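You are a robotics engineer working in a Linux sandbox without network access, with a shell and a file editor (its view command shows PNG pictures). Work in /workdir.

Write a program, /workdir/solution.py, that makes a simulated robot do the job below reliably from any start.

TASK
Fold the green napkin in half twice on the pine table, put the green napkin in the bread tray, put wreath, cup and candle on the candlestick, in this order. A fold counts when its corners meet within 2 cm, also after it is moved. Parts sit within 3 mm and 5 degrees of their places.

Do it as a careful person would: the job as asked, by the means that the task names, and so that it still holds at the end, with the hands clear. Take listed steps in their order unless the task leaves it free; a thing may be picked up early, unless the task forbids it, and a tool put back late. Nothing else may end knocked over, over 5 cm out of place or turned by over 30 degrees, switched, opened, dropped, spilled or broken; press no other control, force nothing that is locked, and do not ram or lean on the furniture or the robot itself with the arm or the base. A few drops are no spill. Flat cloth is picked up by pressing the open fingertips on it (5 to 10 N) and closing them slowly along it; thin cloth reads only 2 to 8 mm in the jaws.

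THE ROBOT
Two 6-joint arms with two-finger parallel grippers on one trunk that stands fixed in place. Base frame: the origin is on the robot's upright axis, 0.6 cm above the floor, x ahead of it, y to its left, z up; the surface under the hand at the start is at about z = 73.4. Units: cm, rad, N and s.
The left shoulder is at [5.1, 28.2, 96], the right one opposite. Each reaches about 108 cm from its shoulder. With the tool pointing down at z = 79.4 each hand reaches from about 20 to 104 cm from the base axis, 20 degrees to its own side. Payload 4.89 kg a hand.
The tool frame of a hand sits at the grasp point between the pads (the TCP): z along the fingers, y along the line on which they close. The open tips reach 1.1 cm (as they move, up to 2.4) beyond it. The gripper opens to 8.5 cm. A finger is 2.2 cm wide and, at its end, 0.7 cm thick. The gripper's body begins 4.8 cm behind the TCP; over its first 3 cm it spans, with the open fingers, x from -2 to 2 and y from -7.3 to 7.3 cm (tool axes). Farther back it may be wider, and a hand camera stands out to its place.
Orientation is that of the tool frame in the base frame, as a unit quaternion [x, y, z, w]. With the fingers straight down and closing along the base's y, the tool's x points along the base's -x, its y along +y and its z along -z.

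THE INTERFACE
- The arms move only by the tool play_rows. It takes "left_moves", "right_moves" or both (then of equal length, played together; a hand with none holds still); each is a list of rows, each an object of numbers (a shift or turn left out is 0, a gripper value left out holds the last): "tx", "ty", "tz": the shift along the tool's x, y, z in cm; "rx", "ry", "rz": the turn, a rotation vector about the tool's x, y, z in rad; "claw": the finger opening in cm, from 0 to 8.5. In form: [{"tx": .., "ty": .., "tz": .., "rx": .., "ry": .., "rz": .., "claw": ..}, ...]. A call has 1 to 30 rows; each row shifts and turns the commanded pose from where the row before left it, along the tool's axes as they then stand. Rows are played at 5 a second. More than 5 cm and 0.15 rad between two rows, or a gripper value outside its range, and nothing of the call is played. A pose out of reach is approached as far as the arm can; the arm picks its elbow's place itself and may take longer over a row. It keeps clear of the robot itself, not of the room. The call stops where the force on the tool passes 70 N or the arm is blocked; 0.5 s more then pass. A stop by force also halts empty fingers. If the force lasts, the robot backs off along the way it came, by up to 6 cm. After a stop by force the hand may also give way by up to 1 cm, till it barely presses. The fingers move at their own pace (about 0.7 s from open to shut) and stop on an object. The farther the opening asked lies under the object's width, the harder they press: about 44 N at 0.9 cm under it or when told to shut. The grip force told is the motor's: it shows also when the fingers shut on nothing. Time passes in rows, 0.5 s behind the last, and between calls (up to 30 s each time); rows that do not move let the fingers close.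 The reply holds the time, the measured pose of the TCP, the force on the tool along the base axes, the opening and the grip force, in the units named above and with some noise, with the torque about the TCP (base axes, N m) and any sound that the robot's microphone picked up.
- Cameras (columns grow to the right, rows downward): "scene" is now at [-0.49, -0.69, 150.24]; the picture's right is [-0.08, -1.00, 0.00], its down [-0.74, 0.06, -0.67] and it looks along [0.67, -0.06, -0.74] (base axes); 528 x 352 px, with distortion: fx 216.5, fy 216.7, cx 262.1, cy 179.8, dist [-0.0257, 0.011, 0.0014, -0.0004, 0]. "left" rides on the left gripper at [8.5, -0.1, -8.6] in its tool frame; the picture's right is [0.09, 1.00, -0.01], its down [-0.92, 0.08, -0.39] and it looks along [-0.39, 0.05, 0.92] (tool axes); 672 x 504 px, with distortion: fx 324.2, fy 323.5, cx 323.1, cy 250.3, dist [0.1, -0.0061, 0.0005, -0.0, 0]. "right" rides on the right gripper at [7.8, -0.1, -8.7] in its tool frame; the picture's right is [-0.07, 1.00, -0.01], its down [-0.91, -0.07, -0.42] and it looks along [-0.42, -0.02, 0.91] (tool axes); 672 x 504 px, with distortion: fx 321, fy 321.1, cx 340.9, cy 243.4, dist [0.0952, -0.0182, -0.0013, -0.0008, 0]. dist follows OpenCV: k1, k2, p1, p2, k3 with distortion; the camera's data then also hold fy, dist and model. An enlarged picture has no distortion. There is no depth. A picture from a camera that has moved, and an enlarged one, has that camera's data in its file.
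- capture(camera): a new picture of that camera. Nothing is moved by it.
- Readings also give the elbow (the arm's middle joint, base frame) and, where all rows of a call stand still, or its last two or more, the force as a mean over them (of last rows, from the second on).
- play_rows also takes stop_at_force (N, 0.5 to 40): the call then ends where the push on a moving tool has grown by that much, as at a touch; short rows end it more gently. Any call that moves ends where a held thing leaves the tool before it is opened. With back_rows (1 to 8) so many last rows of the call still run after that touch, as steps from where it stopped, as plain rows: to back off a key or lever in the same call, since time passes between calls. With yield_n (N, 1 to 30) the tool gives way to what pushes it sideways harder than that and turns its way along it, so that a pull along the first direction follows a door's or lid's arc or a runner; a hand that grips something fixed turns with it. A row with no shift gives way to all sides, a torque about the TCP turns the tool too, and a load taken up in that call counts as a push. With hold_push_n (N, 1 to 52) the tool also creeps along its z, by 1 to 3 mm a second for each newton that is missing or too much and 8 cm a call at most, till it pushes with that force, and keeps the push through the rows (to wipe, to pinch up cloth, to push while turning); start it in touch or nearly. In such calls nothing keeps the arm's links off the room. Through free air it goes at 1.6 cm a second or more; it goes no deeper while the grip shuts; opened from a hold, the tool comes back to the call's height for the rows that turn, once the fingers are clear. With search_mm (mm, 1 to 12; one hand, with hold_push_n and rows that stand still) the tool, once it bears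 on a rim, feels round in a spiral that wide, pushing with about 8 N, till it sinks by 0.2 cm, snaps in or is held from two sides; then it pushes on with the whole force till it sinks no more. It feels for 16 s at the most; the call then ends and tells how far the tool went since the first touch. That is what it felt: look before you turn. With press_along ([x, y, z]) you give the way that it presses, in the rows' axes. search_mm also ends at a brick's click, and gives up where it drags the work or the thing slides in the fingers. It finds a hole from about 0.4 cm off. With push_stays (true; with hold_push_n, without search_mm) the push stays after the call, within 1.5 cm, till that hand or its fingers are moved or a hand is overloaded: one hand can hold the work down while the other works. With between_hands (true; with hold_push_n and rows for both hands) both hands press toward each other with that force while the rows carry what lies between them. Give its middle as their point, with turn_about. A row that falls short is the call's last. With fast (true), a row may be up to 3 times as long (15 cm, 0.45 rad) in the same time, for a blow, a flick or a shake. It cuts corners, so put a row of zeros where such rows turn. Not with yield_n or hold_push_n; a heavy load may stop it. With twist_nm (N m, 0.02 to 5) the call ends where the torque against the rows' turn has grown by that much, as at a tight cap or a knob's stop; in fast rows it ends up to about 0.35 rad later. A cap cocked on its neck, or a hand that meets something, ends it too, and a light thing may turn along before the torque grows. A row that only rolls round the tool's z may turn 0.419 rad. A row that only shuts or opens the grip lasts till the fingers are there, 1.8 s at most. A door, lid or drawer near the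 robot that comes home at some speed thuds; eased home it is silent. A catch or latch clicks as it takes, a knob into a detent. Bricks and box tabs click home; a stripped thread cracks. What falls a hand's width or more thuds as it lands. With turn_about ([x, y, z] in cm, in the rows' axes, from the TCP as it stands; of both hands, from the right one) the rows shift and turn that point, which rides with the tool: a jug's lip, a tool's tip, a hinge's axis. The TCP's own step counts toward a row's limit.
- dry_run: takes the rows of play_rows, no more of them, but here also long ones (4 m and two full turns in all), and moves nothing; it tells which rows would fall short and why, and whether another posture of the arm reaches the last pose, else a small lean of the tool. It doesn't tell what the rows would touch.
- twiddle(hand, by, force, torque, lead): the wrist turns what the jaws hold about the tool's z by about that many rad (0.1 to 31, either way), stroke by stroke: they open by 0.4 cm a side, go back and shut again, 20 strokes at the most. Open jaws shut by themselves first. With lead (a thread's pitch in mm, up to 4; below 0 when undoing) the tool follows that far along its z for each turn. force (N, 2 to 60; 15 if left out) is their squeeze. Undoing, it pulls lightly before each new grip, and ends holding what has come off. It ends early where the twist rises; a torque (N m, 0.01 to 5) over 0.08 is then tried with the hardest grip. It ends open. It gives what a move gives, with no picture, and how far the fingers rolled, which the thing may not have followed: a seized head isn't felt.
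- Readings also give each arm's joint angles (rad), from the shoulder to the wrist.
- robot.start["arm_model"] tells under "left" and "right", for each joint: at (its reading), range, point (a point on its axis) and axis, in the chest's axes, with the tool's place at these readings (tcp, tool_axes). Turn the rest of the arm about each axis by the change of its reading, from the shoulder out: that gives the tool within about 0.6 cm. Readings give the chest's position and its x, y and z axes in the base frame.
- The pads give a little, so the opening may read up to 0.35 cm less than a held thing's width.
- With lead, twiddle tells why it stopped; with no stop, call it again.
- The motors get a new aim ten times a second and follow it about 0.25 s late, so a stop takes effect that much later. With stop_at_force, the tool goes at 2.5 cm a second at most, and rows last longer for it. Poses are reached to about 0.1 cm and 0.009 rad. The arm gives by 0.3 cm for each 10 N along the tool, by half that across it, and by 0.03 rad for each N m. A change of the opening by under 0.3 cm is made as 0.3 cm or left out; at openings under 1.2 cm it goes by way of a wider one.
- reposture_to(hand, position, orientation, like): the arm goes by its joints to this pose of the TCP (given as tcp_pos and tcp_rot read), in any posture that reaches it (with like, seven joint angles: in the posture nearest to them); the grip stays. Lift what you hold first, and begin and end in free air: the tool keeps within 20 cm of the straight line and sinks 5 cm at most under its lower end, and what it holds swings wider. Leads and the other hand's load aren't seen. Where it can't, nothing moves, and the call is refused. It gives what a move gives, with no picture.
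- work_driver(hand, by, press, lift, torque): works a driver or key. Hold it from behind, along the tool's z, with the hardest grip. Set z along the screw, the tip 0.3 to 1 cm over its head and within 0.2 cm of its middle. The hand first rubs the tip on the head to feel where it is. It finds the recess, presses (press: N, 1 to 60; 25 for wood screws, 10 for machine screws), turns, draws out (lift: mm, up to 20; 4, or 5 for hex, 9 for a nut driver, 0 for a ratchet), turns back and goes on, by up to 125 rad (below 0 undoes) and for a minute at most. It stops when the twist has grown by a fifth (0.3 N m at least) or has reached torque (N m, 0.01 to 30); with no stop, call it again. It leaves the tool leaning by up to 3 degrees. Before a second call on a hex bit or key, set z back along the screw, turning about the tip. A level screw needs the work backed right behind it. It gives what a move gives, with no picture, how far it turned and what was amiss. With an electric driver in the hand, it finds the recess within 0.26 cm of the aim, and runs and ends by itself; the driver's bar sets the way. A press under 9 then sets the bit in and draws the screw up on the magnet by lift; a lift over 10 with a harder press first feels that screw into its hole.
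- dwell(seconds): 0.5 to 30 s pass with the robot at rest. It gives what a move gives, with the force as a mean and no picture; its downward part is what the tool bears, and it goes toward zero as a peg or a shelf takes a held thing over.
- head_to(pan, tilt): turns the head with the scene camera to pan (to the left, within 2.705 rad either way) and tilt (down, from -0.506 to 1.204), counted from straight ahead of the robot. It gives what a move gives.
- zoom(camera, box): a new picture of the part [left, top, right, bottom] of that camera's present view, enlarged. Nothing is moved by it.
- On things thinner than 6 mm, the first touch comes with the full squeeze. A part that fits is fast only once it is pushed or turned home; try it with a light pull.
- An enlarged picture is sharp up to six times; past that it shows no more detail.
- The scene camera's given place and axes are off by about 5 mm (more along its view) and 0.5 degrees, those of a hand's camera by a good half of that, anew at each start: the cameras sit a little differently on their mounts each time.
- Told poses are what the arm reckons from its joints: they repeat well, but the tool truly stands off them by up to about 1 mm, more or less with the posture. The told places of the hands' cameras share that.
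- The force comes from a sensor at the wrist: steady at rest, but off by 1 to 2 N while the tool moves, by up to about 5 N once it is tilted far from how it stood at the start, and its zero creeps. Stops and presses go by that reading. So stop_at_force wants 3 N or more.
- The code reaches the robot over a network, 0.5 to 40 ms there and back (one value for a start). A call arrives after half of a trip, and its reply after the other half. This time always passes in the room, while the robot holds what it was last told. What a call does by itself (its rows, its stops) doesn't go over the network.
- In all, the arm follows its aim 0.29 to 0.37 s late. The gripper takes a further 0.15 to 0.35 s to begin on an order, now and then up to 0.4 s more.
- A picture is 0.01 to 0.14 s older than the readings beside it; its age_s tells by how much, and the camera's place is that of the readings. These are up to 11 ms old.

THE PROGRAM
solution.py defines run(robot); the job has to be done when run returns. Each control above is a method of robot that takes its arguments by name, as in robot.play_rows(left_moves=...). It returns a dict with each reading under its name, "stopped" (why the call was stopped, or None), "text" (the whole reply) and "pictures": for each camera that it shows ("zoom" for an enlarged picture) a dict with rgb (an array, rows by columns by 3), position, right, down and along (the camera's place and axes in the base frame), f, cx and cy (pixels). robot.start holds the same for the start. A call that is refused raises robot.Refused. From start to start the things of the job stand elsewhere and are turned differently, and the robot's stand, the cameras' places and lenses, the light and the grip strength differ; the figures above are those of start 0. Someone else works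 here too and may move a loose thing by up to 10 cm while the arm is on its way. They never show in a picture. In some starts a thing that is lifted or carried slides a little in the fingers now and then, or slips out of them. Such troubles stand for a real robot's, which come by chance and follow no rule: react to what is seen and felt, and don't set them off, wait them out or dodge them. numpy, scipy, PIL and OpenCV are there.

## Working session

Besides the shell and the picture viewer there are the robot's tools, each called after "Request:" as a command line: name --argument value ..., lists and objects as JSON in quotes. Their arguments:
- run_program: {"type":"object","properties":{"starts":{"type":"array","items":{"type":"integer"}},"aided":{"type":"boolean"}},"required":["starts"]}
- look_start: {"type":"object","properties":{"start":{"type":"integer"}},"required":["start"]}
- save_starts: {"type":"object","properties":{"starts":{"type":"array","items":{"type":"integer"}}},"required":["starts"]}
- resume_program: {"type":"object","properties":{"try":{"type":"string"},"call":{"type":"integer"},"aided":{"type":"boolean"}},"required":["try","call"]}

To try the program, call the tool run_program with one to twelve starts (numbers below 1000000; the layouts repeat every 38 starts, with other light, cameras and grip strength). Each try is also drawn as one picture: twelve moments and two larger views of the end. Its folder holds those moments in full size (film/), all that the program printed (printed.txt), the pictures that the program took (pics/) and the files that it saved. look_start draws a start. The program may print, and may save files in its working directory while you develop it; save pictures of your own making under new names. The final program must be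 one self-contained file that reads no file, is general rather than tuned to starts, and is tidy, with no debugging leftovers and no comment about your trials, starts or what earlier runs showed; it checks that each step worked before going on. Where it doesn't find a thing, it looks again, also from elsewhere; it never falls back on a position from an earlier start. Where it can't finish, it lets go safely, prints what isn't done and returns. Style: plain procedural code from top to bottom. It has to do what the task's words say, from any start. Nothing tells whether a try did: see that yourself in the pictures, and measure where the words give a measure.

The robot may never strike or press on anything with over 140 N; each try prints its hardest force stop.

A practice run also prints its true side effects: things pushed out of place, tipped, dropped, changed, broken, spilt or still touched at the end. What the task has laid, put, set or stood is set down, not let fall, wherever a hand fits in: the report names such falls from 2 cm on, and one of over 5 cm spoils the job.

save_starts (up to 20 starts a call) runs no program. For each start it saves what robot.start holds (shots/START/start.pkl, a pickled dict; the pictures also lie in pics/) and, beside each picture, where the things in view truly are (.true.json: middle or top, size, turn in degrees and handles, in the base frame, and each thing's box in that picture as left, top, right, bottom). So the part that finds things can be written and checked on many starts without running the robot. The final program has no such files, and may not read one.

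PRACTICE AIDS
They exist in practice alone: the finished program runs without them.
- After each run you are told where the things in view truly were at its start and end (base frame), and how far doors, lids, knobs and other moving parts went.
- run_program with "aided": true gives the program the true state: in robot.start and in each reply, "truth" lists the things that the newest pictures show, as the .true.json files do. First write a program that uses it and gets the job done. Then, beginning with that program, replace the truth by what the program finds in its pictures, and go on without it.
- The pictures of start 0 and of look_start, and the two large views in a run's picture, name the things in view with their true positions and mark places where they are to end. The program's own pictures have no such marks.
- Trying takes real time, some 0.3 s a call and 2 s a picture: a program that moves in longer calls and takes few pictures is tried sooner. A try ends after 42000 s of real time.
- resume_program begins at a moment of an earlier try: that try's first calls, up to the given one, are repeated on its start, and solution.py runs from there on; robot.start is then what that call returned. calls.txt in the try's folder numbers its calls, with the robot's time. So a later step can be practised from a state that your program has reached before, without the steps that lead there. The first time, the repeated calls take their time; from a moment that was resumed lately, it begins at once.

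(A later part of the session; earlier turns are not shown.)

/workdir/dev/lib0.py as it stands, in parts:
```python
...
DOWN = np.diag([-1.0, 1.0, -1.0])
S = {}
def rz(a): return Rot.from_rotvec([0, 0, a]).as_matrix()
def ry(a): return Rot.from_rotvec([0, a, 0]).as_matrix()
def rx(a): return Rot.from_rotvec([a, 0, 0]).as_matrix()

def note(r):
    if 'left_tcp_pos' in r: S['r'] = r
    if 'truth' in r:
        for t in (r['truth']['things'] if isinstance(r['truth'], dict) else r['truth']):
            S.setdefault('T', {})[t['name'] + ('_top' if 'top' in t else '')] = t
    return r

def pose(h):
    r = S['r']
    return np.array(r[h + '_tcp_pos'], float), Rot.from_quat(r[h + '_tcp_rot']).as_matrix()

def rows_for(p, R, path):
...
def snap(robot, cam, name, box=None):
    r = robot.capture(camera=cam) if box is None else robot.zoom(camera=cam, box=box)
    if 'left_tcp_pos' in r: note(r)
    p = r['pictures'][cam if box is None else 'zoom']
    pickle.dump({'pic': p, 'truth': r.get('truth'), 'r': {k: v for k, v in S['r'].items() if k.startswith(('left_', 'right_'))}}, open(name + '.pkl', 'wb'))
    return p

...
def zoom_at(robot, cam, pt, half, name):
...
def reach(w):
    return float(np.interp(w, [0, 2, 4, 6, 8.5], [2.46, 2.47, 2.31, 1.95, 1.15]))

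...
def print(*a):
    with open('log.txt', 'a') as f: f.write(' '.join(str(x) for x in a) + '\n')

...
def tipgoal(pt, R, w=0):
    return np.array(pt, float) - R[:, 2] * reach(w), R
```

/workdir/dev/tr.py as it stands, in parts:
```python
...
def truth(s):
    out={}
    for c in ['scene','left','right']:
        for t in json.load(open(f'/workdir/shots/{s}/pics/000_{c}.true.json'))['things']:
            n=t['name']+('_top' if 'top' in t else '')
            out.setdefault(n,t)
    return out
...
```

View /workdir/dev/v.png

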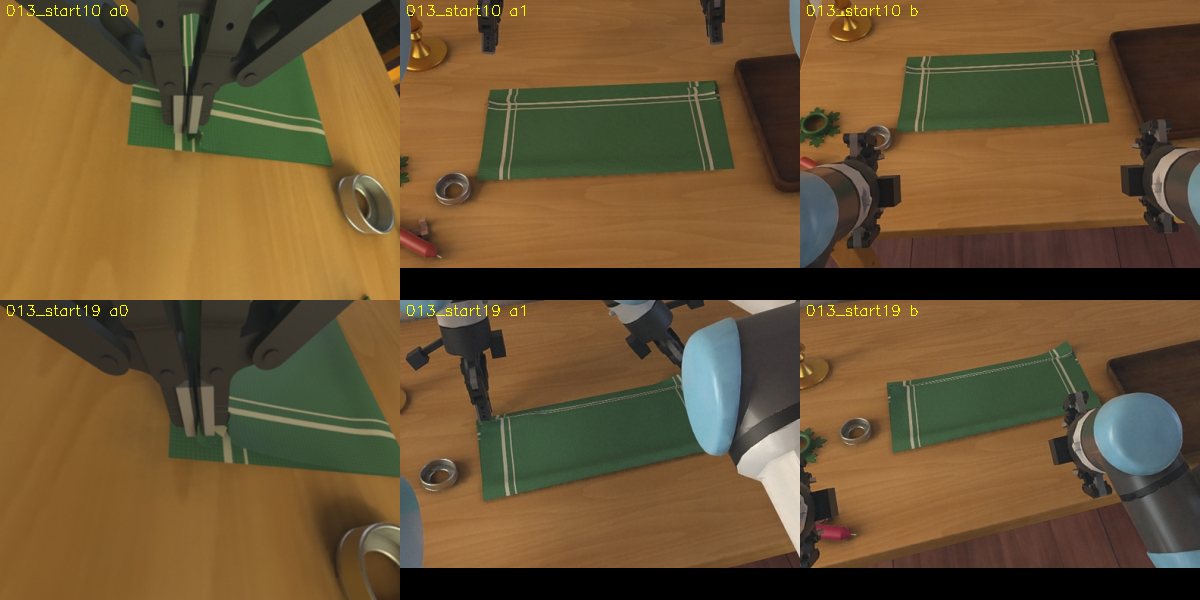

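```bash
cd /workdir; ls; ls dev runs; cat dev/lib0.py; cat dev/e11.py
```

```text
dev
pics
runs
shots
solution.py
start0
dev:
all.txt
e1.py
e10.py
e11.py
e2.py
e3.py
e4.py
e5.py
e6.py
e7.py
e8.py
e9.py
lib0.py
logs.sh
m0.png
m12.png
m24.png
m36.png
mont.py
mont2.py
tr.py
v.png

runs:
003_start0
004_start0
005_start1
005_start10
005_start2
005_start3
005_start4
005_start8
006_start1
006_start2
006_start4
007_start1
007_start2
007_start4
007_start8
008_start1
008_start10
008_start2
008_start4
009_start0
009_start19
010_start19
011_start19
012_start10
012_start19
013_start10
013_start19
import pickle, json
import numpy as np
import cv2
from scipy.spatial.transform import Rotation as Rot

DOWN = np.diag([-1.0, 1.0, -1.0])
S = {}

def rz(a): return Rot.from_rotvec([0, 0, a]).as_matrix()
def ry(a): return Rot.from_rotvec([0, a, 0]).as_matrix()
def rx(a): return Rot.from_rotvec([a, 0, 0]).as_matrix()

def note(r):
    if 'left_tcp_pos' in r: S['r'] = r
    if 'truth' in r:
        for t in (r['truth']['things'] if isinstance(r['truth'], dict) else r['truth']):
            S.setdefault('T', {})[t['name'] + ('_top' if 'top' in t else '')] = t
    return r

def pose(h):
    r = S['r']
    return np.array(r[h + '_tcp_pos'], float), Rot.from_quat(r[h + '_tcp_rot']).as_matrix()

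def rows_for(p, R, path):
    out = []
    for q, Q, c in path:
        t = R.T @ (q - p); w = Rot.from_matrix(R.T @ Q).as_rotvec()
        row = dict(zip(['tx', 'ty', 'tz', 'rx', 'ry', 'rz'], [float(v) for v in (*t, *w)]))
        if c is not None: row['claw'] = float(c)
        out.append(row); p, R = q, Q
    return out

def play(robot, paths, **kw):
    rows = {h: rows_for(*pose(h), path) for h, path in paths.items()}
    n = len(next(iter(rows.values())))
    for i in range(0, n, 30):
        r = note(robot.play_rows(**{h + '_moves': v[i:i + 30] for h, v in rows.items()}, **kw))
        if r['stopped']:
            (print('stopped:', r['stopped'][:70]) if 'as was asked' not in r['stopped'] else 0); break
    return r

def line(p, R, q, Q, n, c=None):
    w = Rot.from_matrix(R.T @ Q).as_rotvec()
    return [(p + (q - p) * k / n, R @ Rot.from_rotvec(w * k / n).as_matrix(), c) for k in range(1, n + 1)]

def move(robot, goals, step=4.5, turn=0.14, claw=None, **kw):
    n = 1
    for h, (q, Q) in goals.items():
        p, R = pose(h)
        n = max(n, int(np.ceil(np.linalg.norm(np.array(q) - p) / step)), int(np.ceil(Rot.from_matrix(R.T @ Q).magnitude() / turn)))
    return play(robot, {h: line(*pose(h), np.array(q, float), Q, n, claw) for h, (q, Q) in goals.items()}, **kw)

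def snap(robot, cam, name, box=None):
    r = robot.capture(camera=cam) if box is None else robot.zoom(camera=cam, box=box)
    if 'left_tcp_pos' in r: note(r)
    p = r['pictures'][cam if box is None else 'zoom']
    pickle.dump({'pic': p, 'truth': r.get('truth'), 'r': {k: v for k, v in S['r'].items() if k.startswith(('left_', 'right_'))}}, open(name + '.pkl', 'wb'))
    return p

def show(tag, hs=('left', 'right')):
    r = S['r']
    for h in hs:
        print(tag, 't', r['time'], h, r[h + '_tcp_pos'], 'F', r[h + '_wrist_force'], 'M', r[h + '_moment'], 'gap', r[h + '_finger_gap'], r[h + '_grasp_force'])

def zoom_at(robot, cam, pt, half, name):
    p = robot.capture(camera=cam)['pictures'][cam]
    v = np.array(pt) - p['position']; d = v @ p['along']
    u = p['cx'] + p['f'] * (v @ p['right']) / d; w = p['cy'] + p['f'] * (v @ p['down']) / d
    s = half * p['f'] / d
    H, W = p['rgb'].shape[:2]
    return snap(robot, cam, name, [int(max(0, u - s * 4 / 3)), int(max(0, w - s)), int(min(W, u + s * 4 / 3)), int(min(H, w + s))])


LAY=[[70.9, -5.0], [61.0, -8.6], [56.6, -6.2], [63.4, -2.4], [62.1, -0.1], [53.4, 5.3], [60.6, -7.3], [69.4, 1.2], [60.2, -3.7], [59.6, 4.9], [63.7, 0.3], [57.2, -4.5], [64.5, 8.7], [77.2, 5.5], [64.3, 5.0], [65.1, -1.2], [69.9, -9.0], [62.5, -3.6], [64.2, -1.8], [71.9, -10.3], [58.7, 8.0], [53.4, 6.7], [69.6, -4.9], [69.9, -6.3], [59.3, 2.8], [60.9, 0.0], [72.8, 15.9], [61.3, -5.6], [66.6, 4.6], [73.0, -4.9], [50.6, 8.1], [62.3, -12.4], [58.7, -5.6], [58.6, -10.3], [71.6, 2.3], [68.0, -6.0], [69.2, 2.9], [63.1, -9.3]]

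def layout():
    return int(np.argmin(np.linalg.norm(np.array(LAY) - S['T']['green napkin']['centre'][:2], axis=1)))

def reach(w):
    return float(np.interp(w, [0, 2, 4, 6, 8.5], [2.46, 2.47, 2.31, 1.95, 1.15]))

def nap(robot, tag):
    note(robot.capture(camera='scene'))
    t = S['T']['green napkin']
    print(tag, 'own', t['own_corners'], 'top', t['top_z'], 'open', t['lies_open'], {k: v for k, v in t.items() if k not in ('name', 'own_corners', 'top_z', 'lies_open', 'corners', 'centre')})
    return np.array(t['own_corners'])

def print(*a):
    with open('log.txt', 'a') as f: f.write(' '.join(str(x) for x in a) + '\n')

def unit(v):
    v = np.array(v, float); return v / np.linalg.norm(v)

def tipgoal(pt, R, w=0):
    return np.array(pt, float) - R[:, 2] * reach(w), R

H = ('left', 'right'); SG = {'left': 1, 'right': -1}
def W(x, y, z): return S['O'] + S['F'] @ [x, y, z]
def napl(robot, tag):
    note(robot.capture(camera='scene')); t = S['T']['green napkin']
    C = (np.array(t['own_corners']) - S['O']) @ S['F']
    print('%-8s' % tag, ' '.join('%.1f,%.1f,%.1f' % tuple(c) for c in C), 'top %.1f' % (t['top_z'] - S['O'][2]), t['lies_open'], 'gaps', S['r']['left_finger_gap'], S['r']['right_finger_gap']); return C

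def drag(robot, pts, yaw, w, pivot, turn, shift, zc=0.1):
    F = S['F']; pivot = np.array([*pivot, 0]); shift = np.array([*shift, 0])
    def at(h, f, z): return tipgoal(W(*(pivot + shift * f + rz(turn * f) @ ([*pts[h], 0] - pivot) + [0, 0, z])), F @ rz(yaw[h] + turn * f) @ DOWN, w)
    move(robot, {h: at(h, 0, 7) for h in pts}, claw=w)
    move(robot, {h: at(h, 0, zc) for h in pts}, step=1.2)
    n = int(np.clip(max(abs(turn) / 0.06, np.linalg.norm(shift) / 1.0), 4, 28))
    r = note(robot.play_rows(**{h + '_moves': [{}] + rows_for(*at(h, 0, 0), [(*at(h, k / n, 0), None) for k in range(1, n + 1)]) for h in pts}, hold_push_n=4.5))
    if 'short' in r['text'] or r['stopped']: print([l for l in r['text'].split('\n') if 'short' in l or 'stop' in l])
    move(robot, {h: (pose(h)[0] + [0, 0, 8], pose(h)[1]) for h in pts})

def hem(h, x, y, z, th, sk, w=0, yaw=0):
    P = S['F'] @ rz(yaw) @ ry(-th)
    R = P @ rx(SG[h] * sk) @ rz(-SG[h] * np.pi / 2) @ DOWN
    return W(x, y, z) + P[:, 2] * 0.9 * abs(np.sin(sk)) - R[:, 2] * reach(w) + P[:, 0] * w / 2, R

TH = 0.65
def scoop(robot, Y, sk):
    at = lambda x, z, w: {h: hem(h, x, Y[h], z, TH, sk[h], w) for h in Y}
    move(robot, at(-3.4, 7, 8), claw=8)
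    move(robot, at(-3.4, -2.7, 8), step=2.5)
    move(robot, at(-0.6, -2.7, 8), step=1); show('in', Y)
    move(robot, at(-0.6, 0.5, 8), step=0.7); napl(robot, 'scooped')
    play(robot, {h: [(*at(-0.6 + 0.1 * k, 0.5, 8 - k)[h], 8 - k) for k in (1, 2, 3, 4, 5, 6, 8, 8, 8, 8)] for h in Y})
    return napl(robot, 'closed')

def fold(robot, Y, sk, held, far, tag):
    C = scoop(robot, Y, sk)
    te = -0.3
    paths = {}; goal = {}
    for h in H:
        p, R = hem(h, 0.2, Y[h], 0.5, TH, sk[h])
        v = ry(-TH).T @ (C[held[h]] - [0.2, Y[h], 0.5]); print(h, 'in hand', v.round(2))
        goal[h] = (C[far[h]][0] - v[2] - 0.3, C[far[h]][1] - v[1])
    def arc(h, a):
        f = (1 - np.cos(a)) / 2
        return (*hem(h, 0.2 + (goal[h][0] - 0.2) * f, Y[h] + (goal[h][1] - Y[h]) * min(1, 3 * f), 0.5 + 12 * np.sin(a) + 1.0 * a / np.pi, TH + (te - TH) * min(1, a / 2.3), sk[h]), None)
    play(robot, {h: [arc(h, a) for a in np.linspace(0, np.pi, 28)[1:]] for h in H})
    napl(robot, 'end'); snap(robot, 'left', tag + '0')
    play(robot, {h: [(*hem(h, goal[h][0] + dx, goal[h][1], z, te, sk[h], w), w) for dx, z, w in [(-0.7, 1.6, 2.5), (0, 1.9, 2.5), (0.5, 1.9, 2.5), (1.5, 1.9, 2.5), (2.5, 2.0, 2.5), (3.5, 2.5, 2.5), (4, 5, 2.5), (3, 9, 2.5)]] for h in H})
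    C = napl(robot, 'open')
    zoom_at(robot, 'scene', W(28, C[:, 1].mean(), 0), 22, tag + '1')
    return C

def run(robot):
    note(robot.start)
    T = S['T']; L = layout()
    tb = T['pine table_top']; z0 = tb['top'][2]
    a0 = np.radians(tb['yaw'] + 180); F = S['F'] = rz(a0); O = np.array(tb['top']) - 35 * F[:, 0]; S['O'] = O - F[:, 1] * (O @ F[:, 1])
    OV = 2.0
    ang = lambda v: np.arctan2(v[1], v[0])
    wrap = lambda a: (a + np.pi) % (2 * np.pi) - np.pi
    C = napl(robot, 'start')[:, :2]
    m = (C[0] + C[1]) / 2; t = wrap(np.pi / 2 - ang(C[0] - C[1]))
    drag(robot, {'left': C[0] + [6, -6], 'right': C[1] + [6, 6]}, {h: 0 for h in H}, 5, m, t, [-OV - m[0], C[:, 1].mean() - m[1]])
    C = napl(robot, 'dragged')
    Y = {'left': C[0][1] - 2, 'right': C[1][1] + 2}
    sk = {h: np.arcsin(np.clip((SG[h] * W(0, Y[h], 0)[1] - 14) / 26.6, 0, 0.6)) for h in H}
    C = fold(robot, Y, sk, {'left': 0, 'right': 1}, {'left': 3, 'right': 2}, 'a')[:, :2]
    # turn the strip: left end comes to the edge
    far = (C[2] + C[3]) / 2; mid = far - [9.3, 0]
    t = wrap(np.pi - ang(C[3] - C[2]))
    drag(robot, {'left': far + [-6.5, 13], 'right': far + [-6.5, -13]}, {'left': -np.pi / 2, 'right': -np.pi / 2}, 6, mid, t, [20 - OV - mid[0], 0], 0.25)
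    C = napl(robot, 'turned')
    move(robot, {h: hem(h, 0, SG[h] * 18, 15, TH, 0) for h in H})
    zoom_at(robot, 'scene', W(18, mid[1], 0), 25, 'b')
    ye = max(C[0][1], C[3][1])
    Y = {'left': ye + 2, 'right': ye - 15}
    Y = {'left': ye - 2.5, 'right': ye - 16.5}
    yc = W(0, ye - 9.5, 0)[1]
    sk = {h: np.arcsin((SG[h] * (W(0, Y[h], 0)[1] - np.clip(yc, -3, 3)) - 11) / 26.6) for h in H}
    C = fold(robot, Y, sk, {'left': 3, 'right': 3}, {'left': 2, 'right': 2}, 'c')
    move(robot, {'left': (W(20, Y['left'] + 14, 14), rz(-1.1) @ ry(-0.9) @ DOWN), 'right': (W(20, Y['right'] - 14, 14), rz(1.1) @ ry(-0.9) @ DOWN)}, claw=8.5)
    zoom_at(robot, 'left', W(28, Y['left'], 0), 12, 'd0')
    zoom_at(robot, 'right', W(28, Y['right'], 0), 12, 'd1')
```

```bash
cd /workdir; cat dev/tr.py dev/logs.sh dev/mont.py dev/mont2.py; cat shots/0/pics/*scene*.true.json | head -c 5000; nproc; free -g
```

```text
import json,pickle
def truth(s):
    out={}
    for c in ['scene','left','right']:
        for t in json.load(open(f'/workdir/shots/{s}/pics/000_{c}.true.json'))['things']:
            n=t['name']+('_top' if 'top' in t else '')
            out.setdefault(n,t)
    return out
def start(s): return pickle.load(open(f'/workdir/shots/{s}/start.pkl','rb'))
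for d in $(ls -d /workdir/runs/* | tail -$1); do echo "== $(basename $d)"; cat $d/log.txt; done
import sys,pickle,cv2,numpy as np,glob,os
d=sys.argv[1]
if not os.path.isdir(d): d=sorted(glob.glob('/workdir/runs/%s*'%d))[-1]
names=sys.argv[2:]
fs=[f for n in names for f in sorted(glob.glob(d+'/'+n+'.pkl'))]
ims=[]
for f in fs:
    p=pickle.load(open(f,'rb'))['pic']; im=p['rgb']
    if p['down'][2]>0: im=im[::-1,::-1]
    k=min(640/im.shape[1],480/im.shape[0]); im=cv2.resize(im,None,fx=k,fy=k); o=np.zeros((480,640,3),np.uint8); o[:im.shape[0],:im.shape[1]]=im[:480,:640]
    cv2.putText(o,os.path.basename(f)[:-4],(5,20),0,0.7,(255,255,0),2); ims.append(o)
n=3 if len(ims)>4 or len(ims)==3 else 2
while len(ims)%n: ims.append(ims[0]*0)
cv2.imwrite('/workdir/dev/v.png',np.vstack([np.hstack(ims[i:i+n]) for i in range(0,len(ims),n)])[:,:,::-1])
import sys,pickle,cv2,numpy as np,glob,os
# usage: mont2.py nruns width names...
n=int(sys.argv[1]); W=int(sys.argv[2]); H=W*3//4
ds=sorted(glob.glob('/workdir/runs/*'))[-n:]
rows=[]
for d in ds:
    ims=[]
    for f in [f for n in sys.argv[3:] for f in sorted(glob.glob(d+'/'+n+'.pkl'))]:
        p=pickle.load(open(f,'rb'))['pic']; im=p['rgb']
        if p['down'][2]>0: im=im[::-1,::-1]
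        k=min(W/im.shape[1],H/im.shape[0]); im=cv2.resize(im,None,fx=k,fy=k,interpolation=cv2.INTER_AREA); o=np.zeros((H,W,3),np.uint8); o[:im.shape[0],:im.shape[1]]=im[:H,:W]
        cv2.putText(o,os.path.basename(d)+' '+os.path.basename(f)[:-4],(5,15),0,0.5,(255,255,0),1); ims.append(o)
    rows.append(ims)
m=max(map(len,rows))
flat=[i for r in rows for i in r+[np.zeros((H,W,3),np.uint8)]*(m-len(r))]
per=max(1,2000//W)
per=per//m*m if m<=per else per
per=min(per,len(flat))
while len(flat)%per: flat.append(flat[0]*0)
cv2.imwrite('/workdir/dev/v.png',np.vstack([np.hstack(flat[i:i+per]) for i in range(0,len(flat),per)])[:,:,::-1])
{"time_s": 0.0, "things": [{"name": "green napkin", "centre": [70.9, -5.0, 73.5], "corners": [[50.8, -24.9, 73.5], [90.8, -25.2, 73.5], [91.1, 14.8, 73.5], [51.1, 15.1, 73.5]], "top_z": 73.5, "own_corners": [[51.1, 15.1, 73.5], [50.8, -24.9, 73.5], [90.8, -25.2, 73.5], [91.1, 14.8, 73.5]], "lies_open": 1.0, "box": [215, 147, 309, 213]}, {"name": "pine table", "top": [77.3, -55.2, 73.4], "size": [68.0, 185.0], "yaw": 177.0}, {"name": "bread tray", "top": [60.7, -39.4, 74.1], "size": [25.0, 25.0], "yaw": -92.0}, {"name": "brass candlestick", "centre": [91.0, 24.1, 78.3], "size": [9.8, 9.8, 9.8], "yaw": -118.0, "tilt": 0, "foot_top_z": [73.4, 83.2], "box": [193, 136, 212, 159]}, {"name": "leaf wreath", "centre": [70.6, 32.0, 74.2], "size": [9.2, 10.6, 1.6], "yaw": -85.0, "tilt": 0, "foot_top_z": [73.4, 75.0], "box": [171, 174, 192, 190]}, {"name": "drip cup", "centre": [74.2, 22.1, 74.2], "size": [5.5, 5.5, 1.6], "yaw": -80.0, "tilt": 0, "foot_top_z": [73.4, 75.0], "box": [197, 169, 209, 179]}, {"name": "red candle", "centre": [57.7, 27.0, 74.9], "size": [2.1, 2.1, 14.5], "yaw": 93.0, "tilt": 90, "foot_top_z": [73.8, 75.9], "box": [169, 197, 207, 207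]}, {"name": "candle rest", "centre": [57.6, 27.4, 74.0], "size": [9.8, 3.1, 1.1], "yaw": -82.0, "tilt": 0, "foot_top_z": [73.4, 74.5], "box": [175, 202, 199, 208]}, {"name": "bread tray", "centre": [60.7, -39.4, 74.8], "size": [26.2, 26.2, 2.7], "yaw": -92.0, "tilt": 0, "foot_top_z": [73.4, 76.1], "box": [303, 163, 375, 212]}]}2
               total        used        free      shared  buff/cache   available
Mem:               3           0           3           0           0           3
Swap:              0           0           0
```

View /workdir/start0/pics/000_scene.png

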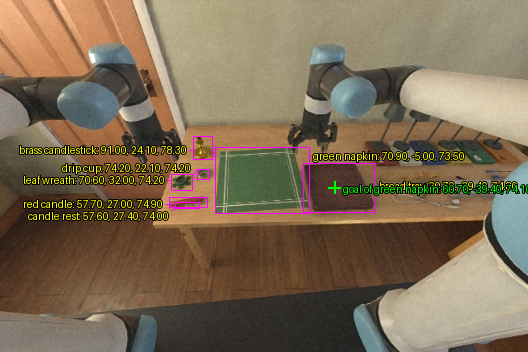

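```bash
cd /workdir/dev; sh logs.sh 4; ls ../runs/003_start0 ../runs/013_start10
```

```text
== 012_start10
start [[6.4, 20.0, 0.0], [6.8, -19.9, 0.0], [46.8, -19.5, 0.0], [46.4, 20.5, 0.0]] top 0.0 1.0 gaps 8.52 0.0 8.52 0.1
dragged [[-2.7, 20.2, -0.1], [-2.7, -19.8, -0.3], [37.3, -19.9, 0.0], [37.3, 20.1, 0.0]] top 0.0 1.0 gaps 2.04 0.0 2.04 0.0
{'left': np.float64(0.1585582806376998), 'right': np.float64(0.14334756890536537)}
in t 13.9 left [38.48, 17.98, 74.78] F [-16.8, 1.4, -1.5] M [-0.01, 0.31, -0.25] gap 8.37 9.6
in t 13.9 right [38.59, -17.59, 74.82] F [-10.0, -1.6, -2.4] M [0.22, 0.4, 0.25] gap 8.31 6.8
scooped [[-2.4, 20.0, 1.5], [-1.4, -19.2, 3.2], [37.3, -19.9, 0.0], [37.3, 20.1, 0.0]] top 3.2 1.0 gaps 8.55 11.2 8.04 0.0
closed t 18.3 left [36.63, 17.76, 77.4] F [-2.6, -1.1, 1.3] M [0.06, -0.17, 0.0] gap 0.15 2.4
closed t 18.3 right [35.99, -17.48, 76.56] F [1.2, -2.4, 1.6] M [0.27, 0.22, 0.2] gap 0.15 23.7
closed [[-0.7, 17.7, 3.5], [-1.8, -18.7, 3.3], [36.9, -20.2, 0.0], [37.4, 19.8, 0.0]] top 3.5 1.0 gaps 0.15 2.4 0.15 23.7
mid [[24.5, 17.8, 16.1], [24.5, -18.7, 16.9], [36.7, -20.0, 0.0], [36.8, 20.0, 0.0]] top 16.9 0.52 gaps 0.15 2.5 0.15 23.5
end [[34.5, 17.7, 4.8], [34.4, -18.8, 5.5], [36.7, -20.0, 0.0], [36.8, 19.9, 0.0]] top 5.5 0.48 gaps 0.15 2.2 0.15 23.8
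open [[32.1, 17.3, 5.6], [32.4, -17.6, 4.7], [36.7, -20.0, 0.0], [36.8, 20.0, 0.0]] top 5.6 0.48 gaps 4.95 0.1 5.01 0.1
up [[29.6, 18.0, 2.7], [30.3, -19.9, 0.5], [36.7, -20.0, 0.0], [36.8, 20.0, 0.0]] top 3.1 0.48 gaps 4.95 0.0 5.01 0.1
dragged [[19.6, 18.0, 2.8], [20.4, -19.9, 0.5], [26.8, -20.0, 0.0], [26.9, 19.9, 0.0]] top 3.0 0.47 gaps 1.95 0.1 2.01 0.2
== 012_start19
start [[1.5, 8.3, 0.1], [4.3, -31.6, 0.1], [44.2, -28.8, 0.1], [41.4, 11.1, 0.1]] top 0.1 1.0 gaps 8.52 0.1 8.52 0.0
dragged [[-2.4, 8.8, 0.0], [-2.9, -31.0, -0.3], [36.7, -31.8, 0.1], [37.5, 8.2, 0.1]] top 0.1 1.0 gaps 2.04 0.1 2.0 0.0
{'left': np.float64(0.0), 'right': np.float64(0.5991125105047457)}
in t 13.7 left [50.7, 6.81, 73.79] F [-7.0, -2.2, -1.3] M [0.06, 0.41, 0.11] gap 8.28 5.3
in t 13.7 right [50.48, -28.35, 74.1] F [-9.8, 0.2, 2.0] M [-0.2, 0.39, 0.0] gap 8.24 5.3
scooped [[-1.1, 8.5, 3.0], [-2.3, -30.7, 2.4], [36.7, -31.8, 0.1], [37.5, 8.2, 0.1]] top 3.0 1.0 gaps 8.08 0.0 8.44 9.0
closed t 18.2 left [47.88, 6.83, 75.66] F [2.8, -1.1, 2.3] M [0.14, 0.24, 0.08] gap 0.16 20.9
closed t 18.2 right [48.37, -27.57, 76.19] F [0.1, 1.6, 0.3] M [-0.16, 0.02, -0.1] gap 0.16 4.2
closed [[-1.4, 8.4, 2.7], [-0.4, -28.9, 2.5], [36.7, -31.6, 0.1], [37.2, 8.4, 0.1]] top 2.7 1.0 gaps 0.16 20.9 0.16 4.2
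mid [[24.5, 7.7, 16.0], [24.5, -29.5, 15.1], [36.5, -31.6, 0.1], [37.3, 8.4, 0.1]] top 16.0 0.53 gaps 0.16 20.8 0.16 4.1
end [[34.5, 7.7, 4.7], [34.6, -29.8, 3.9], [36.5, -31.6, 0.1], [37.3, 8.4, 0.1]] top 4.7 0.5 gaps 0.16 20.7 0.16 4.3
open [[32.2, 7.4, 5.8], [36.9, -30.3, 2.8], [36.5, -31.6, 0.1], [37.3, 8.4, 0.1]] top 5.8 0.5 gaps 5.04 0.0 5.0 0.1
up [[37.7, 8.3, 1.5], [38.3, -30.0, 0.1], [36.5, -31.6, 0.1], [37.3, 8.4, 0.1]] top 2.6 0.52 gaps 5.04 0.1 5.0 0.1
dragged [[27.7, 8.3, 1.5], [28.3, -30.0, 0.1], [26.6, -31.6, 0.1], [27.4, 8.4, 0.1]] top 2.6 0.52 gaps 2.04 0.0 2.0 0.1
== 013_start10
start    7.4,20.0,0.0 7.8,-19.9,0.0 47.8,-19.5,0.0 47.4,20.5,0.0 top 0.0 1.0 gaps 8.52 8.52
dragged  -1.9,20.3,-0.3 -1.9,-19.7,-0.4 38.1,-19.7,0.0 38.1,20.3,0.0 top 0.0 1.0 gaps 5.04 5.04
in t 13.4 left [37.81, 18.06, 74.98] F [-3.1, 0.1, 0.9] M [-0.1, -0.28, -0.12] gap 8.04 0.0
in t 13.4 right [37.82, -17.55, 75.03] F [1.2, -2.6, 1.5] M [0.25, 0.21, 0.2] gap 8.04 0.0
scooped  -1.4,20.1,2.1 -1.3,-19.4,2.2 38.1,-19.7,0.0 38.1,20.3,0.0 top 2.2 1.0 gaps 8.04 8.04
closed   -1.0,19.7,2.1 -1.0,-19.0,2.1 38.1,-19.7,0.0 38.1,20.3,0.0 top 2.1 1.0 gaps 0.15 0.15
left in hand [0.01 1.4  2.  ]
right in hand [ 0.01 -1.3   2.  ]
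end      36.4,20.2,3.3 36.4,-19.5,3.3 39.3,-19.7,0.0 39.4,20.3,0.0 top 3.3 0.54 gaps 0.15 0.15
open     38.2,20.3,0.1 38.5,-18.7,0.7 39.4,-19.6,0.0 39.4,20.4,0.0 top 1.1 0.53 gaps 2.55 2.55
['right hand out of reach, approached as far as the arm can: row 2 (row 2: joint 6 at its end (1 is at the shoulder); short by 0.3 cm and 0.052 rad)']
turned   38.2,20.3,0.1 38.5,-18.7,0.7 39.4,-19.6,0.0 39.4,20.4,0.0 top 1.1 0.53 gaps 6.03 6.03
in t 40.3 left [35.96, 17.77, 74.93] F [-1.7, -0.3, 1.2] M [-0.05, -0.09, -0.05] gap 8.04 0.0
in t 40.3 right [35.22, 3.27, 75.96] F [0.8, 0.5, 1.1] M [-0.14, 0.09, 0.05] gap 8.04 0.1
scooped  38.2,20.3,0.1 38.5,-18.7,0.7 39.4,-19.6,0.0 39.4,20.4,0.0 top 1.1 0.53 gaps 8.04 8.04
closed   38.2,20.3,0.1 38.5,-18.7,0.7 39.4,-19.6,0.0 39.4,20.4,0.0 top 1.1 0.53 gaps 0.0 0.0
left in hand [ 30.9    2.5  -24.12]
right in hand [ 30.9   16.5  -24.12]
== 013_start19
start    2.5,8.3,0.1 5.3,-31.6,0.1 45.2,-28.8,0.1 42.4,11.1,0.1 top 0.1 1.0 gaps 8.52 8.52
dragged  -1.9,9.7,-0.4 -1.9,-30.3,-0.3 38.0,-30.2,0.1 38.0,9.8,0.1 top 0.1 1.0 gaps 5.04 5.04
in t 12.4 left [50.0, 7.67, 74.02] F [0.8, -0.4, -0.8] M [0.09, 0.1, 0.04] gap 8.04 0.0
in t 12.4 right [49.8, -27.59, 74.23] F [-0.2, 1.8, 0.2] M [-0.2, -0.02, -0.07] gap 8.04 0.0
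scooped  -1.5,9.5,2.1 -1.5,-30.0,2.0 38.0,-30.2,0.1 38.0,9.8,0.1 top 2.1 1.0 gaps 8.04 8.04
closed   -1.0,9.3,2.1 -1.3,-29.5,2.6 37.3,-30.7,0.1 37.9,9.3,0.1 top 2.6 1.0 gaps 0.16 0.16
left in hand [0.01 1.6  2.  ]
right in hand [ 0.08 -1.2   2.58]
end      36.1,9.2,3.4 35.1,-30.8,4.0 37.6,-30.6,0.1 37.1,9.4,0.1 top 4.0 0.48 gaps 0.16 0.16
open     36.4,9.5,0.1 36.7,-28.6,3.7 37.7,-30.5,0.1 37.0,9.5,0.1 top 3.7 0.48 gaps 2.44 2.48
['right hand out of reach, approached as far as the arm can: row 2 (row 2: joint 6 at its end (1 is at the shoulder); short by 0.4 cm and 0.052 rad)']
turned   37.9,9.4,0.1 38.2,-29.4,2.3 37.7,-30.5,0.1 37.0,9.5,0.1 top 2.3 0.48 gaps 6.04 6.08
in t 37.8 left [49.8, 7.27, 74.12] F [1.0, -0.1, 0.1] M [0.04, 0.19, -0.01] gap 8.04 0.0
in t 37.8 right [49.86, -7.23, 74.1] F [0.9, 0.6, 2.4] M [-0.12, 0.33, -0.04] gap 8.08 0.1
scooped  37.9,9.4,0.1 38.2,-29.4,2.3 37.7,-30.5,0.1 37.0,9.5,0.1 top 2.3 0.48 gaps 8.04 8.08
closed   37.9,9.4,0.1 38.2,-29.4,2.3 37.7,-30.5,0.1 37.0,9.5,0.1 top 2.3 0.48 gaps 0.0 0.0
left in hand [ 29.05   2.5  -22.59]
right in hand [ 29.05  16.5  -22.59]
../runs/003_start0:
calls.txt
candle.pkl
candle_z.pkl
cup.pkl
cup_side.pkl
cup_side_z.pkl
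cup_z.pkl
film
film.png
pics
printed.txt
solution.py
stick.pkl
stick_side.pkl
stick_side_z.pkl
stick_z.pkl
wreath.pkl
wreath_z.pkl

../runs/013_start10:
a0.pkl
a1.pkl
b.pkl
calls.txt
film
film.png
log.txt
pics
printed.txt
solution.py
```

```bash
cd /workdir/dev; cat > lib1.py <<'EOF'

def split(R):
    """A tool orientation as a lean (rotation vector) and a yaw."""
    z = -R[:, 2]
    axis = np.cross([0, 0, 1.0], z); s = np.linalg.norm(axis)
    lean = axis / s * np.arctan2(s, z[2]) if s > 1e-9 else np.zeros(3)
    M = Rot.from_rotvec(-lean).as_matrix() @ R @ DOWN
    return np.array([lean[0], lean[1], np.arctan2(M[1, 0], M[0, 0])])

def join(v):
    return Rot.from_rotvec([v[0], v[1], 0]).as_matrix() @ rz(v[2]) @ DOWN

def move(robot, goals, step=4.5, turn=0.135, claw=None, **kw):
    n = 1
    for h, (q, Q) in goals.items():
        p, R = pose(h); a, b = split(R), split(Q)
        ang = max(Rot.from_matrix(join(a + (b - a) * k / 8).T @ join(a + (b - a) * (k + 1) / 8)).magnitude() for k in range(8)) * 8
        n = max(n, int(np.ceil(np.linalg.norm(np.array(q) - p) / step)), int(np.ceil(ang / turn)))
    paths = {}
    for h, (q, Q) in goals.items():
        p, R = pose(h); a, b = split(R), split(Q)
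        paths[h] = [(p + (np.array(q) - p) * k / n, join(a + (b - a) * k / n), claw) for k in range(1, n + 1)]
    return play(robot, paths, **kw)

def play(robot, paths, **kw):
    rows = {h: rows_for(*pose(h), path) for h, path in paths.items()}
    n = len(next(iter(rows.values())))
    for i in range(0, n, 30):
        r = note(robot.play_rows(**{h + '_moves': v[i:i + 30] for h, v in rows.items()}, **kw))
        if 'out of reach' in r['text']:
            print('SHORT', [l[:230] for l in r['text'].split('\n') if 'out of reach' in l]); break
        if r['stopped']:
            (print('stopped:', r['stopped'][:70]) if 'as was asked' not in r['stopped'] else 0); break
    return r

def reachable(robot, ways, tell=False):
    """ways: list of {hand: (pos, R)}"""
    rows = {}
    for h in ways[0]:
        p, R = pose(h); path = []
        for g in ways:
            q, Q = g[h]; a, b = split(R), split(Q)
            if abs(a[2] - b[2]) > 1.5: path.append(((p + q) / 2, join((a + b) / 2), None))
            path.append((q, Q, None)); p, R = q, Q
        rows[h + '_moves'] = rows_for(*pose(h), path)
    t = robot.dry_run(**rows)['text']
    ok = 'fall short' not in t
    if tell and not ok: print('dry', t[:260])
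    return ok

H = ('left', 'right'); SG = {'left': 1, 'right': -1}
ang = lambda v: np.arctan2(v[1], v[0])
wrap = lambda a: (a + np.pi) % (2 * np.pi) - np.pi
def W(x, y, z): return S['O'] + S['F'] @ [x, y, z]
def napl(robot, tag=None):
    note(robot.capture(camera='scene')); t = S['T']['green napkin']
    C = (np.array(t['own_corners']) - S['O']) @ S['F']
    S['B'] = ((np.array(t['corners']) - S['O']) @ S['F'])[:, :2]
    if tag: print('%-8s' % tag, ' '.join('%.1f,%.1f,%.1f' % tuple(c) for c in C), 'top %.1f' % (t['top_z'] - S['O'][2]), t['lies_open'], 'box %.1f %.1f' % tuple(np.linalg.norm(S['B'][1:3] - S['B'][:2], axis=1)), 'gaps', S['r']['left_finger_gap'], S['r']['right_finger_gap'])
    return C

def setup(robot):
    note(robot.start); note(robot.capture(camera='scene'))
    if 'r' not in S: note(robot.dwell(seconds=0.5))
    tb = S['T']['pine table_top']
    a0 = np.radians(tb['yaw'] + 180); F = S['F'] = rz(a0); O = np.array(tb['top']) - 35 * F[:, 0]; S['O'] = O - F[:, 1] * (O @ F[:, 1])
EOF
cat > c1.py <<'EOF'

def drag(robot, pts, yaw, w, pivot, turn, shift, zc=0.1, force=4.5):
    F = S['F']; pivot = np.array([*pivot, 0]); shift = np.array([*shift, 0])
    def at(h, f, z): return tipgoal(W(*(pivot + shift * f + rz(turn * f) @ ([*pts[h], 0] - pivot) + [0, 0, z])), F @ rz(yaw[h] + turn * f) @ DOWN, w)
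    move(robot, {h: at(h, 0, 6) for h in pts}, claw=w)
    move(robot, {h: at(h, 0, zc) for h in pts}, step=1.2)
    n = int(np.clip(max(abs(turn) / 0.06, np.linalg.norm(shift) / 1.0), 4, 28))
    r = note(robot.play_rows(**{h + '_moves': [{}] + rows_for(*at(h, 0, 0), [(*at(h, k / n, 0), None) for k in range(1, n + 1)]) for h in pts}, hold_push_n=force))
    if 'short' in r['text'] or r['stopped']: print([l for l in r['text'].split('\n') if 'short' in l or 'stop' in l])
    move(robot, {h: (pose(h)[0] + [0, 0, 8], pose(h)[1]) for h in pts})

def hem(h, x, y, z, th, sk, w=0, side=1):
    P = S['F'] @ ry(-th)
    R = P @ rx(SG[h] * sk) @ rz(-SG[h] * np.pi / 2) @ DOWN
    return W(x, y, z) + P[:, 2] * 0.9 * abs(np.sin(sk)) - R[:, 2] * reach(w) + side * P[:, 0] * w / 2, R

TH = 0.65
def skews(robot, Y, base):
    sk = {}
    for h in Y:
        for s in base + np.arange(0, 0.71, 0.1):
            sk[h] = s
            if reachable(robot, [{h: hem(h, x, Y[h], z, TH, s, 8)} for x, z in [(-3.6, 6), (-3.6, -2.9)]]): break
    print('sk', {h: round(float(s), 2) for h, s in sk.items()})
    return sk

def scoop(robot, Y, sk):
    at = lambda x, z, w: {h: hem(h, x, Y[h], z, TH, sk[h], w) for h in Y}
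    move(robot, at(-3.4, 6, 8), claw=8)
    move(robot, at(-3.4, -2.7, 8), step=2.5)
    move(robot, at(-0.6, -2.7, 8), step=1)
    move(robot, at(-0.6, 0.5, 8), step=0.7)
    play(robot, {h: [(*at(-0.6 + 0.1 * k, 0.5, 8 - k)[h], 8 - k) for k in (1, 2, 3, 4, 5, 6, 8, 8, 8, 8)] for h in Y})
    return napl(robot, 'closed')

def fold(robot, Y, sk, target, tag, zt):
    scoop(robot, Y, sk)
    move(robot, {h: hem(h, 0, Y[h], 17, 0.3, sk[h]) for h in H}, step=1.5)
    G = target(napl(robot, 'lifted'))
    xf = np.mean([G[h][0] for h in H])
    move(robot, {h: hem(h, G[h][0] - 17, G[h][1], 17, 0, sk[h]) for h in H}, step=1.5)
    G = target(napl(robot, 'apex'))
    for te in np.arange(-0.7, 0.01, 0.1):
        if reachable(robot, [{h: hem(h, G[h][0] + dx, G[h][1], z, te, sk[h]) for h in H} for dx, z in [(0, 1), (4, 2)]]): break
    print('te %.1f' % te)
    move(robot, {h: hem(h, G[h][0] - 4.5, G[h][1], 5, te * 0.7, sk[h]) for h in H}, step=1.5)
    G = target(napl(robot, 'near'))
    move(robot, {h: hem(h, G[h][0], G[h][1], zt, te, sk[h]) for h in H}, step=0.8)
    napl(robot, 'end'); snap(robot, 'left', tag + '0'); snap(robot, 'right', tag + '1')
    play(robot, {h: [(*hem(h, G[h][0] + dx, G[h][1], zt + dz, te, sk[h], w, -1), 1.5) for dx, dz, w in [(0, 0, 0.7), (0, 0, 1.5), (0, 0, 1.5), (0.5, 0, 1.5), (1.2, 0, 1.5), (2, 0, 1.5), (3, 0.2, 1.5), (4, 1, 1.5)]] for h in H})
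    move(robot, {h: hem(h, G[h][0] + 3, G[h][1], 8, te / 2, sk[h]) for h in H})
    return napl(robot, 'open')

OV = 2.0
def fold1(robot):
    C = napl(robot, 'start')[:, :2]
    m = (C[0] + C[1]) / 2; t = wrap(np.pi / 2 - ang(C[0] - C[1]))
    drag(robot, {'left': C[0] + [6, -6], 'right': C[1] + [6, 6]}, {'left': -1, 'right': 1}, 5, m, t, [-OV - m[0], C[:, 1].mean() - m[1]])
    C = napl(robot, 'dragged')
    Y = {'left': C[0][1] - 2, 'right': C[1][1] + 2}
    return fold(robot, Y, skews(robot, Y, 0), lambda C: {'left': C[3][:2] + [-2.1, -1.7], 'right': C[2][:2] + [-2.1, 1.7]}, 'a', 0.9)

def turn(robot):
    C = napl(robot)[:, :2]
    far = (C[2] + C[3]) / 2; mid = far - [9.3, 0]
    t = wrap(np.pi - ang(C[3] - C[2]))
    drag(robot, {'left': far + [-7, 13], 'right': far + [-7, -13]}, {'left': -np.pi / 2, 'right': 0.5}, 6, mid, t, [20 - OV - mid[0], 0], 0.25)
    return napl(robot, 'turned')

def fold2(robot):
    C = napl(robot)[:, :2]
    ye = (C[0][1] + C[3][1]) / 2
    move(robot, {h: hem(h, 2, ye - 9 + SG[h] * 16, 12, 0.3, 0) for h in H})
    zoom_at(robot, 'scene', W(18, ye - 9, 0), 25, 'b')
    Y = {'left': ye - 2.3, 'right': ye - 15.5}
    def target(C):
        c = (C[1] + C[2])[:2] / 2
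        return {'left': c + [-2.1, -2.1], 'right': c + [-2.1, -15.4]}
    return fold(robot, Y, skews(robot, Y, -0.15), target, 'c', 1.1)
EOF
cat > e12.py <<'EOF'

def run(robot):
    setup(robot)
    fold1(robot); turn(robot); C = fold2(robot)
    c = C.mean(0)
    move(robot, {h: hem(h, 10, c[1] - 9 + SG[h] * 22, 14, 0, 0) for h in H})
    zoom_at(robot, 'scene', W(c[0] - 9, c[1] - 9, 0), 16, 'd')
EOF
cat lib0.py lib1.py c1.py e12.py > ../solution.py
python3 - <<'EOF'
import sys; sys.path.insert(0,'/workdir/dev')
from tr import *
import numpy as np
for s in range(38):
    T=truth(s); tb=T['pine table_top']; a=np.radians(tb['yaw']+180); ex=np.array([np.cos(a),np.sin(a)]); ey=np.array([-ex[1],ex[0]])
    O=np.array(tb['top'][:2])-35*ex; O=O-ey*(O@ey)
    f=lambda n:'%3.0f,%3.0f'%((np.array(T[n]['centre'][:2])-O)@ex,(np.array(T[n]['centre'][:2])-O)@ey)
    print(s,'e%.0f'%(O@ex),'n',f('green napkin'),'t',f('bread tray'),'%.0f'%T['bread tray']['size'][0],'cup',f('drip cup'),'w',f('leaf wreath'),'c',f('red candle'),'s',f('brass candlestick'))
EOF
```

```text
0 e45 n  26, -1 t  18,-36 26 cup  28, 26 w  24, 36 c  11, 30 s  45, 29
1 e35 n  26,-10 t  26,-46 26 cup  25, 17 w  21, 27 c   9, 25 s  52, 23
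2 e34 n  23, -6 t  27,-41 26 cup  31, 22 w  17, 30 c   7, 24 s  45, 25
3 e39 n  25,  5 t  23,-33 28 cup  30, 32 w  16, 36 c   6, 38 s  42, 33
4 e36 n  26, -2 t  24,-39 28 cup  36, 37 w  25, 26 c  11, 29 s  49, 28Traceback (most recent call last):
  File "<stdin>", line 8, in <module>
  File "<stdin>", line 7, in <lambda>
KeyError: 'bread tray'
```

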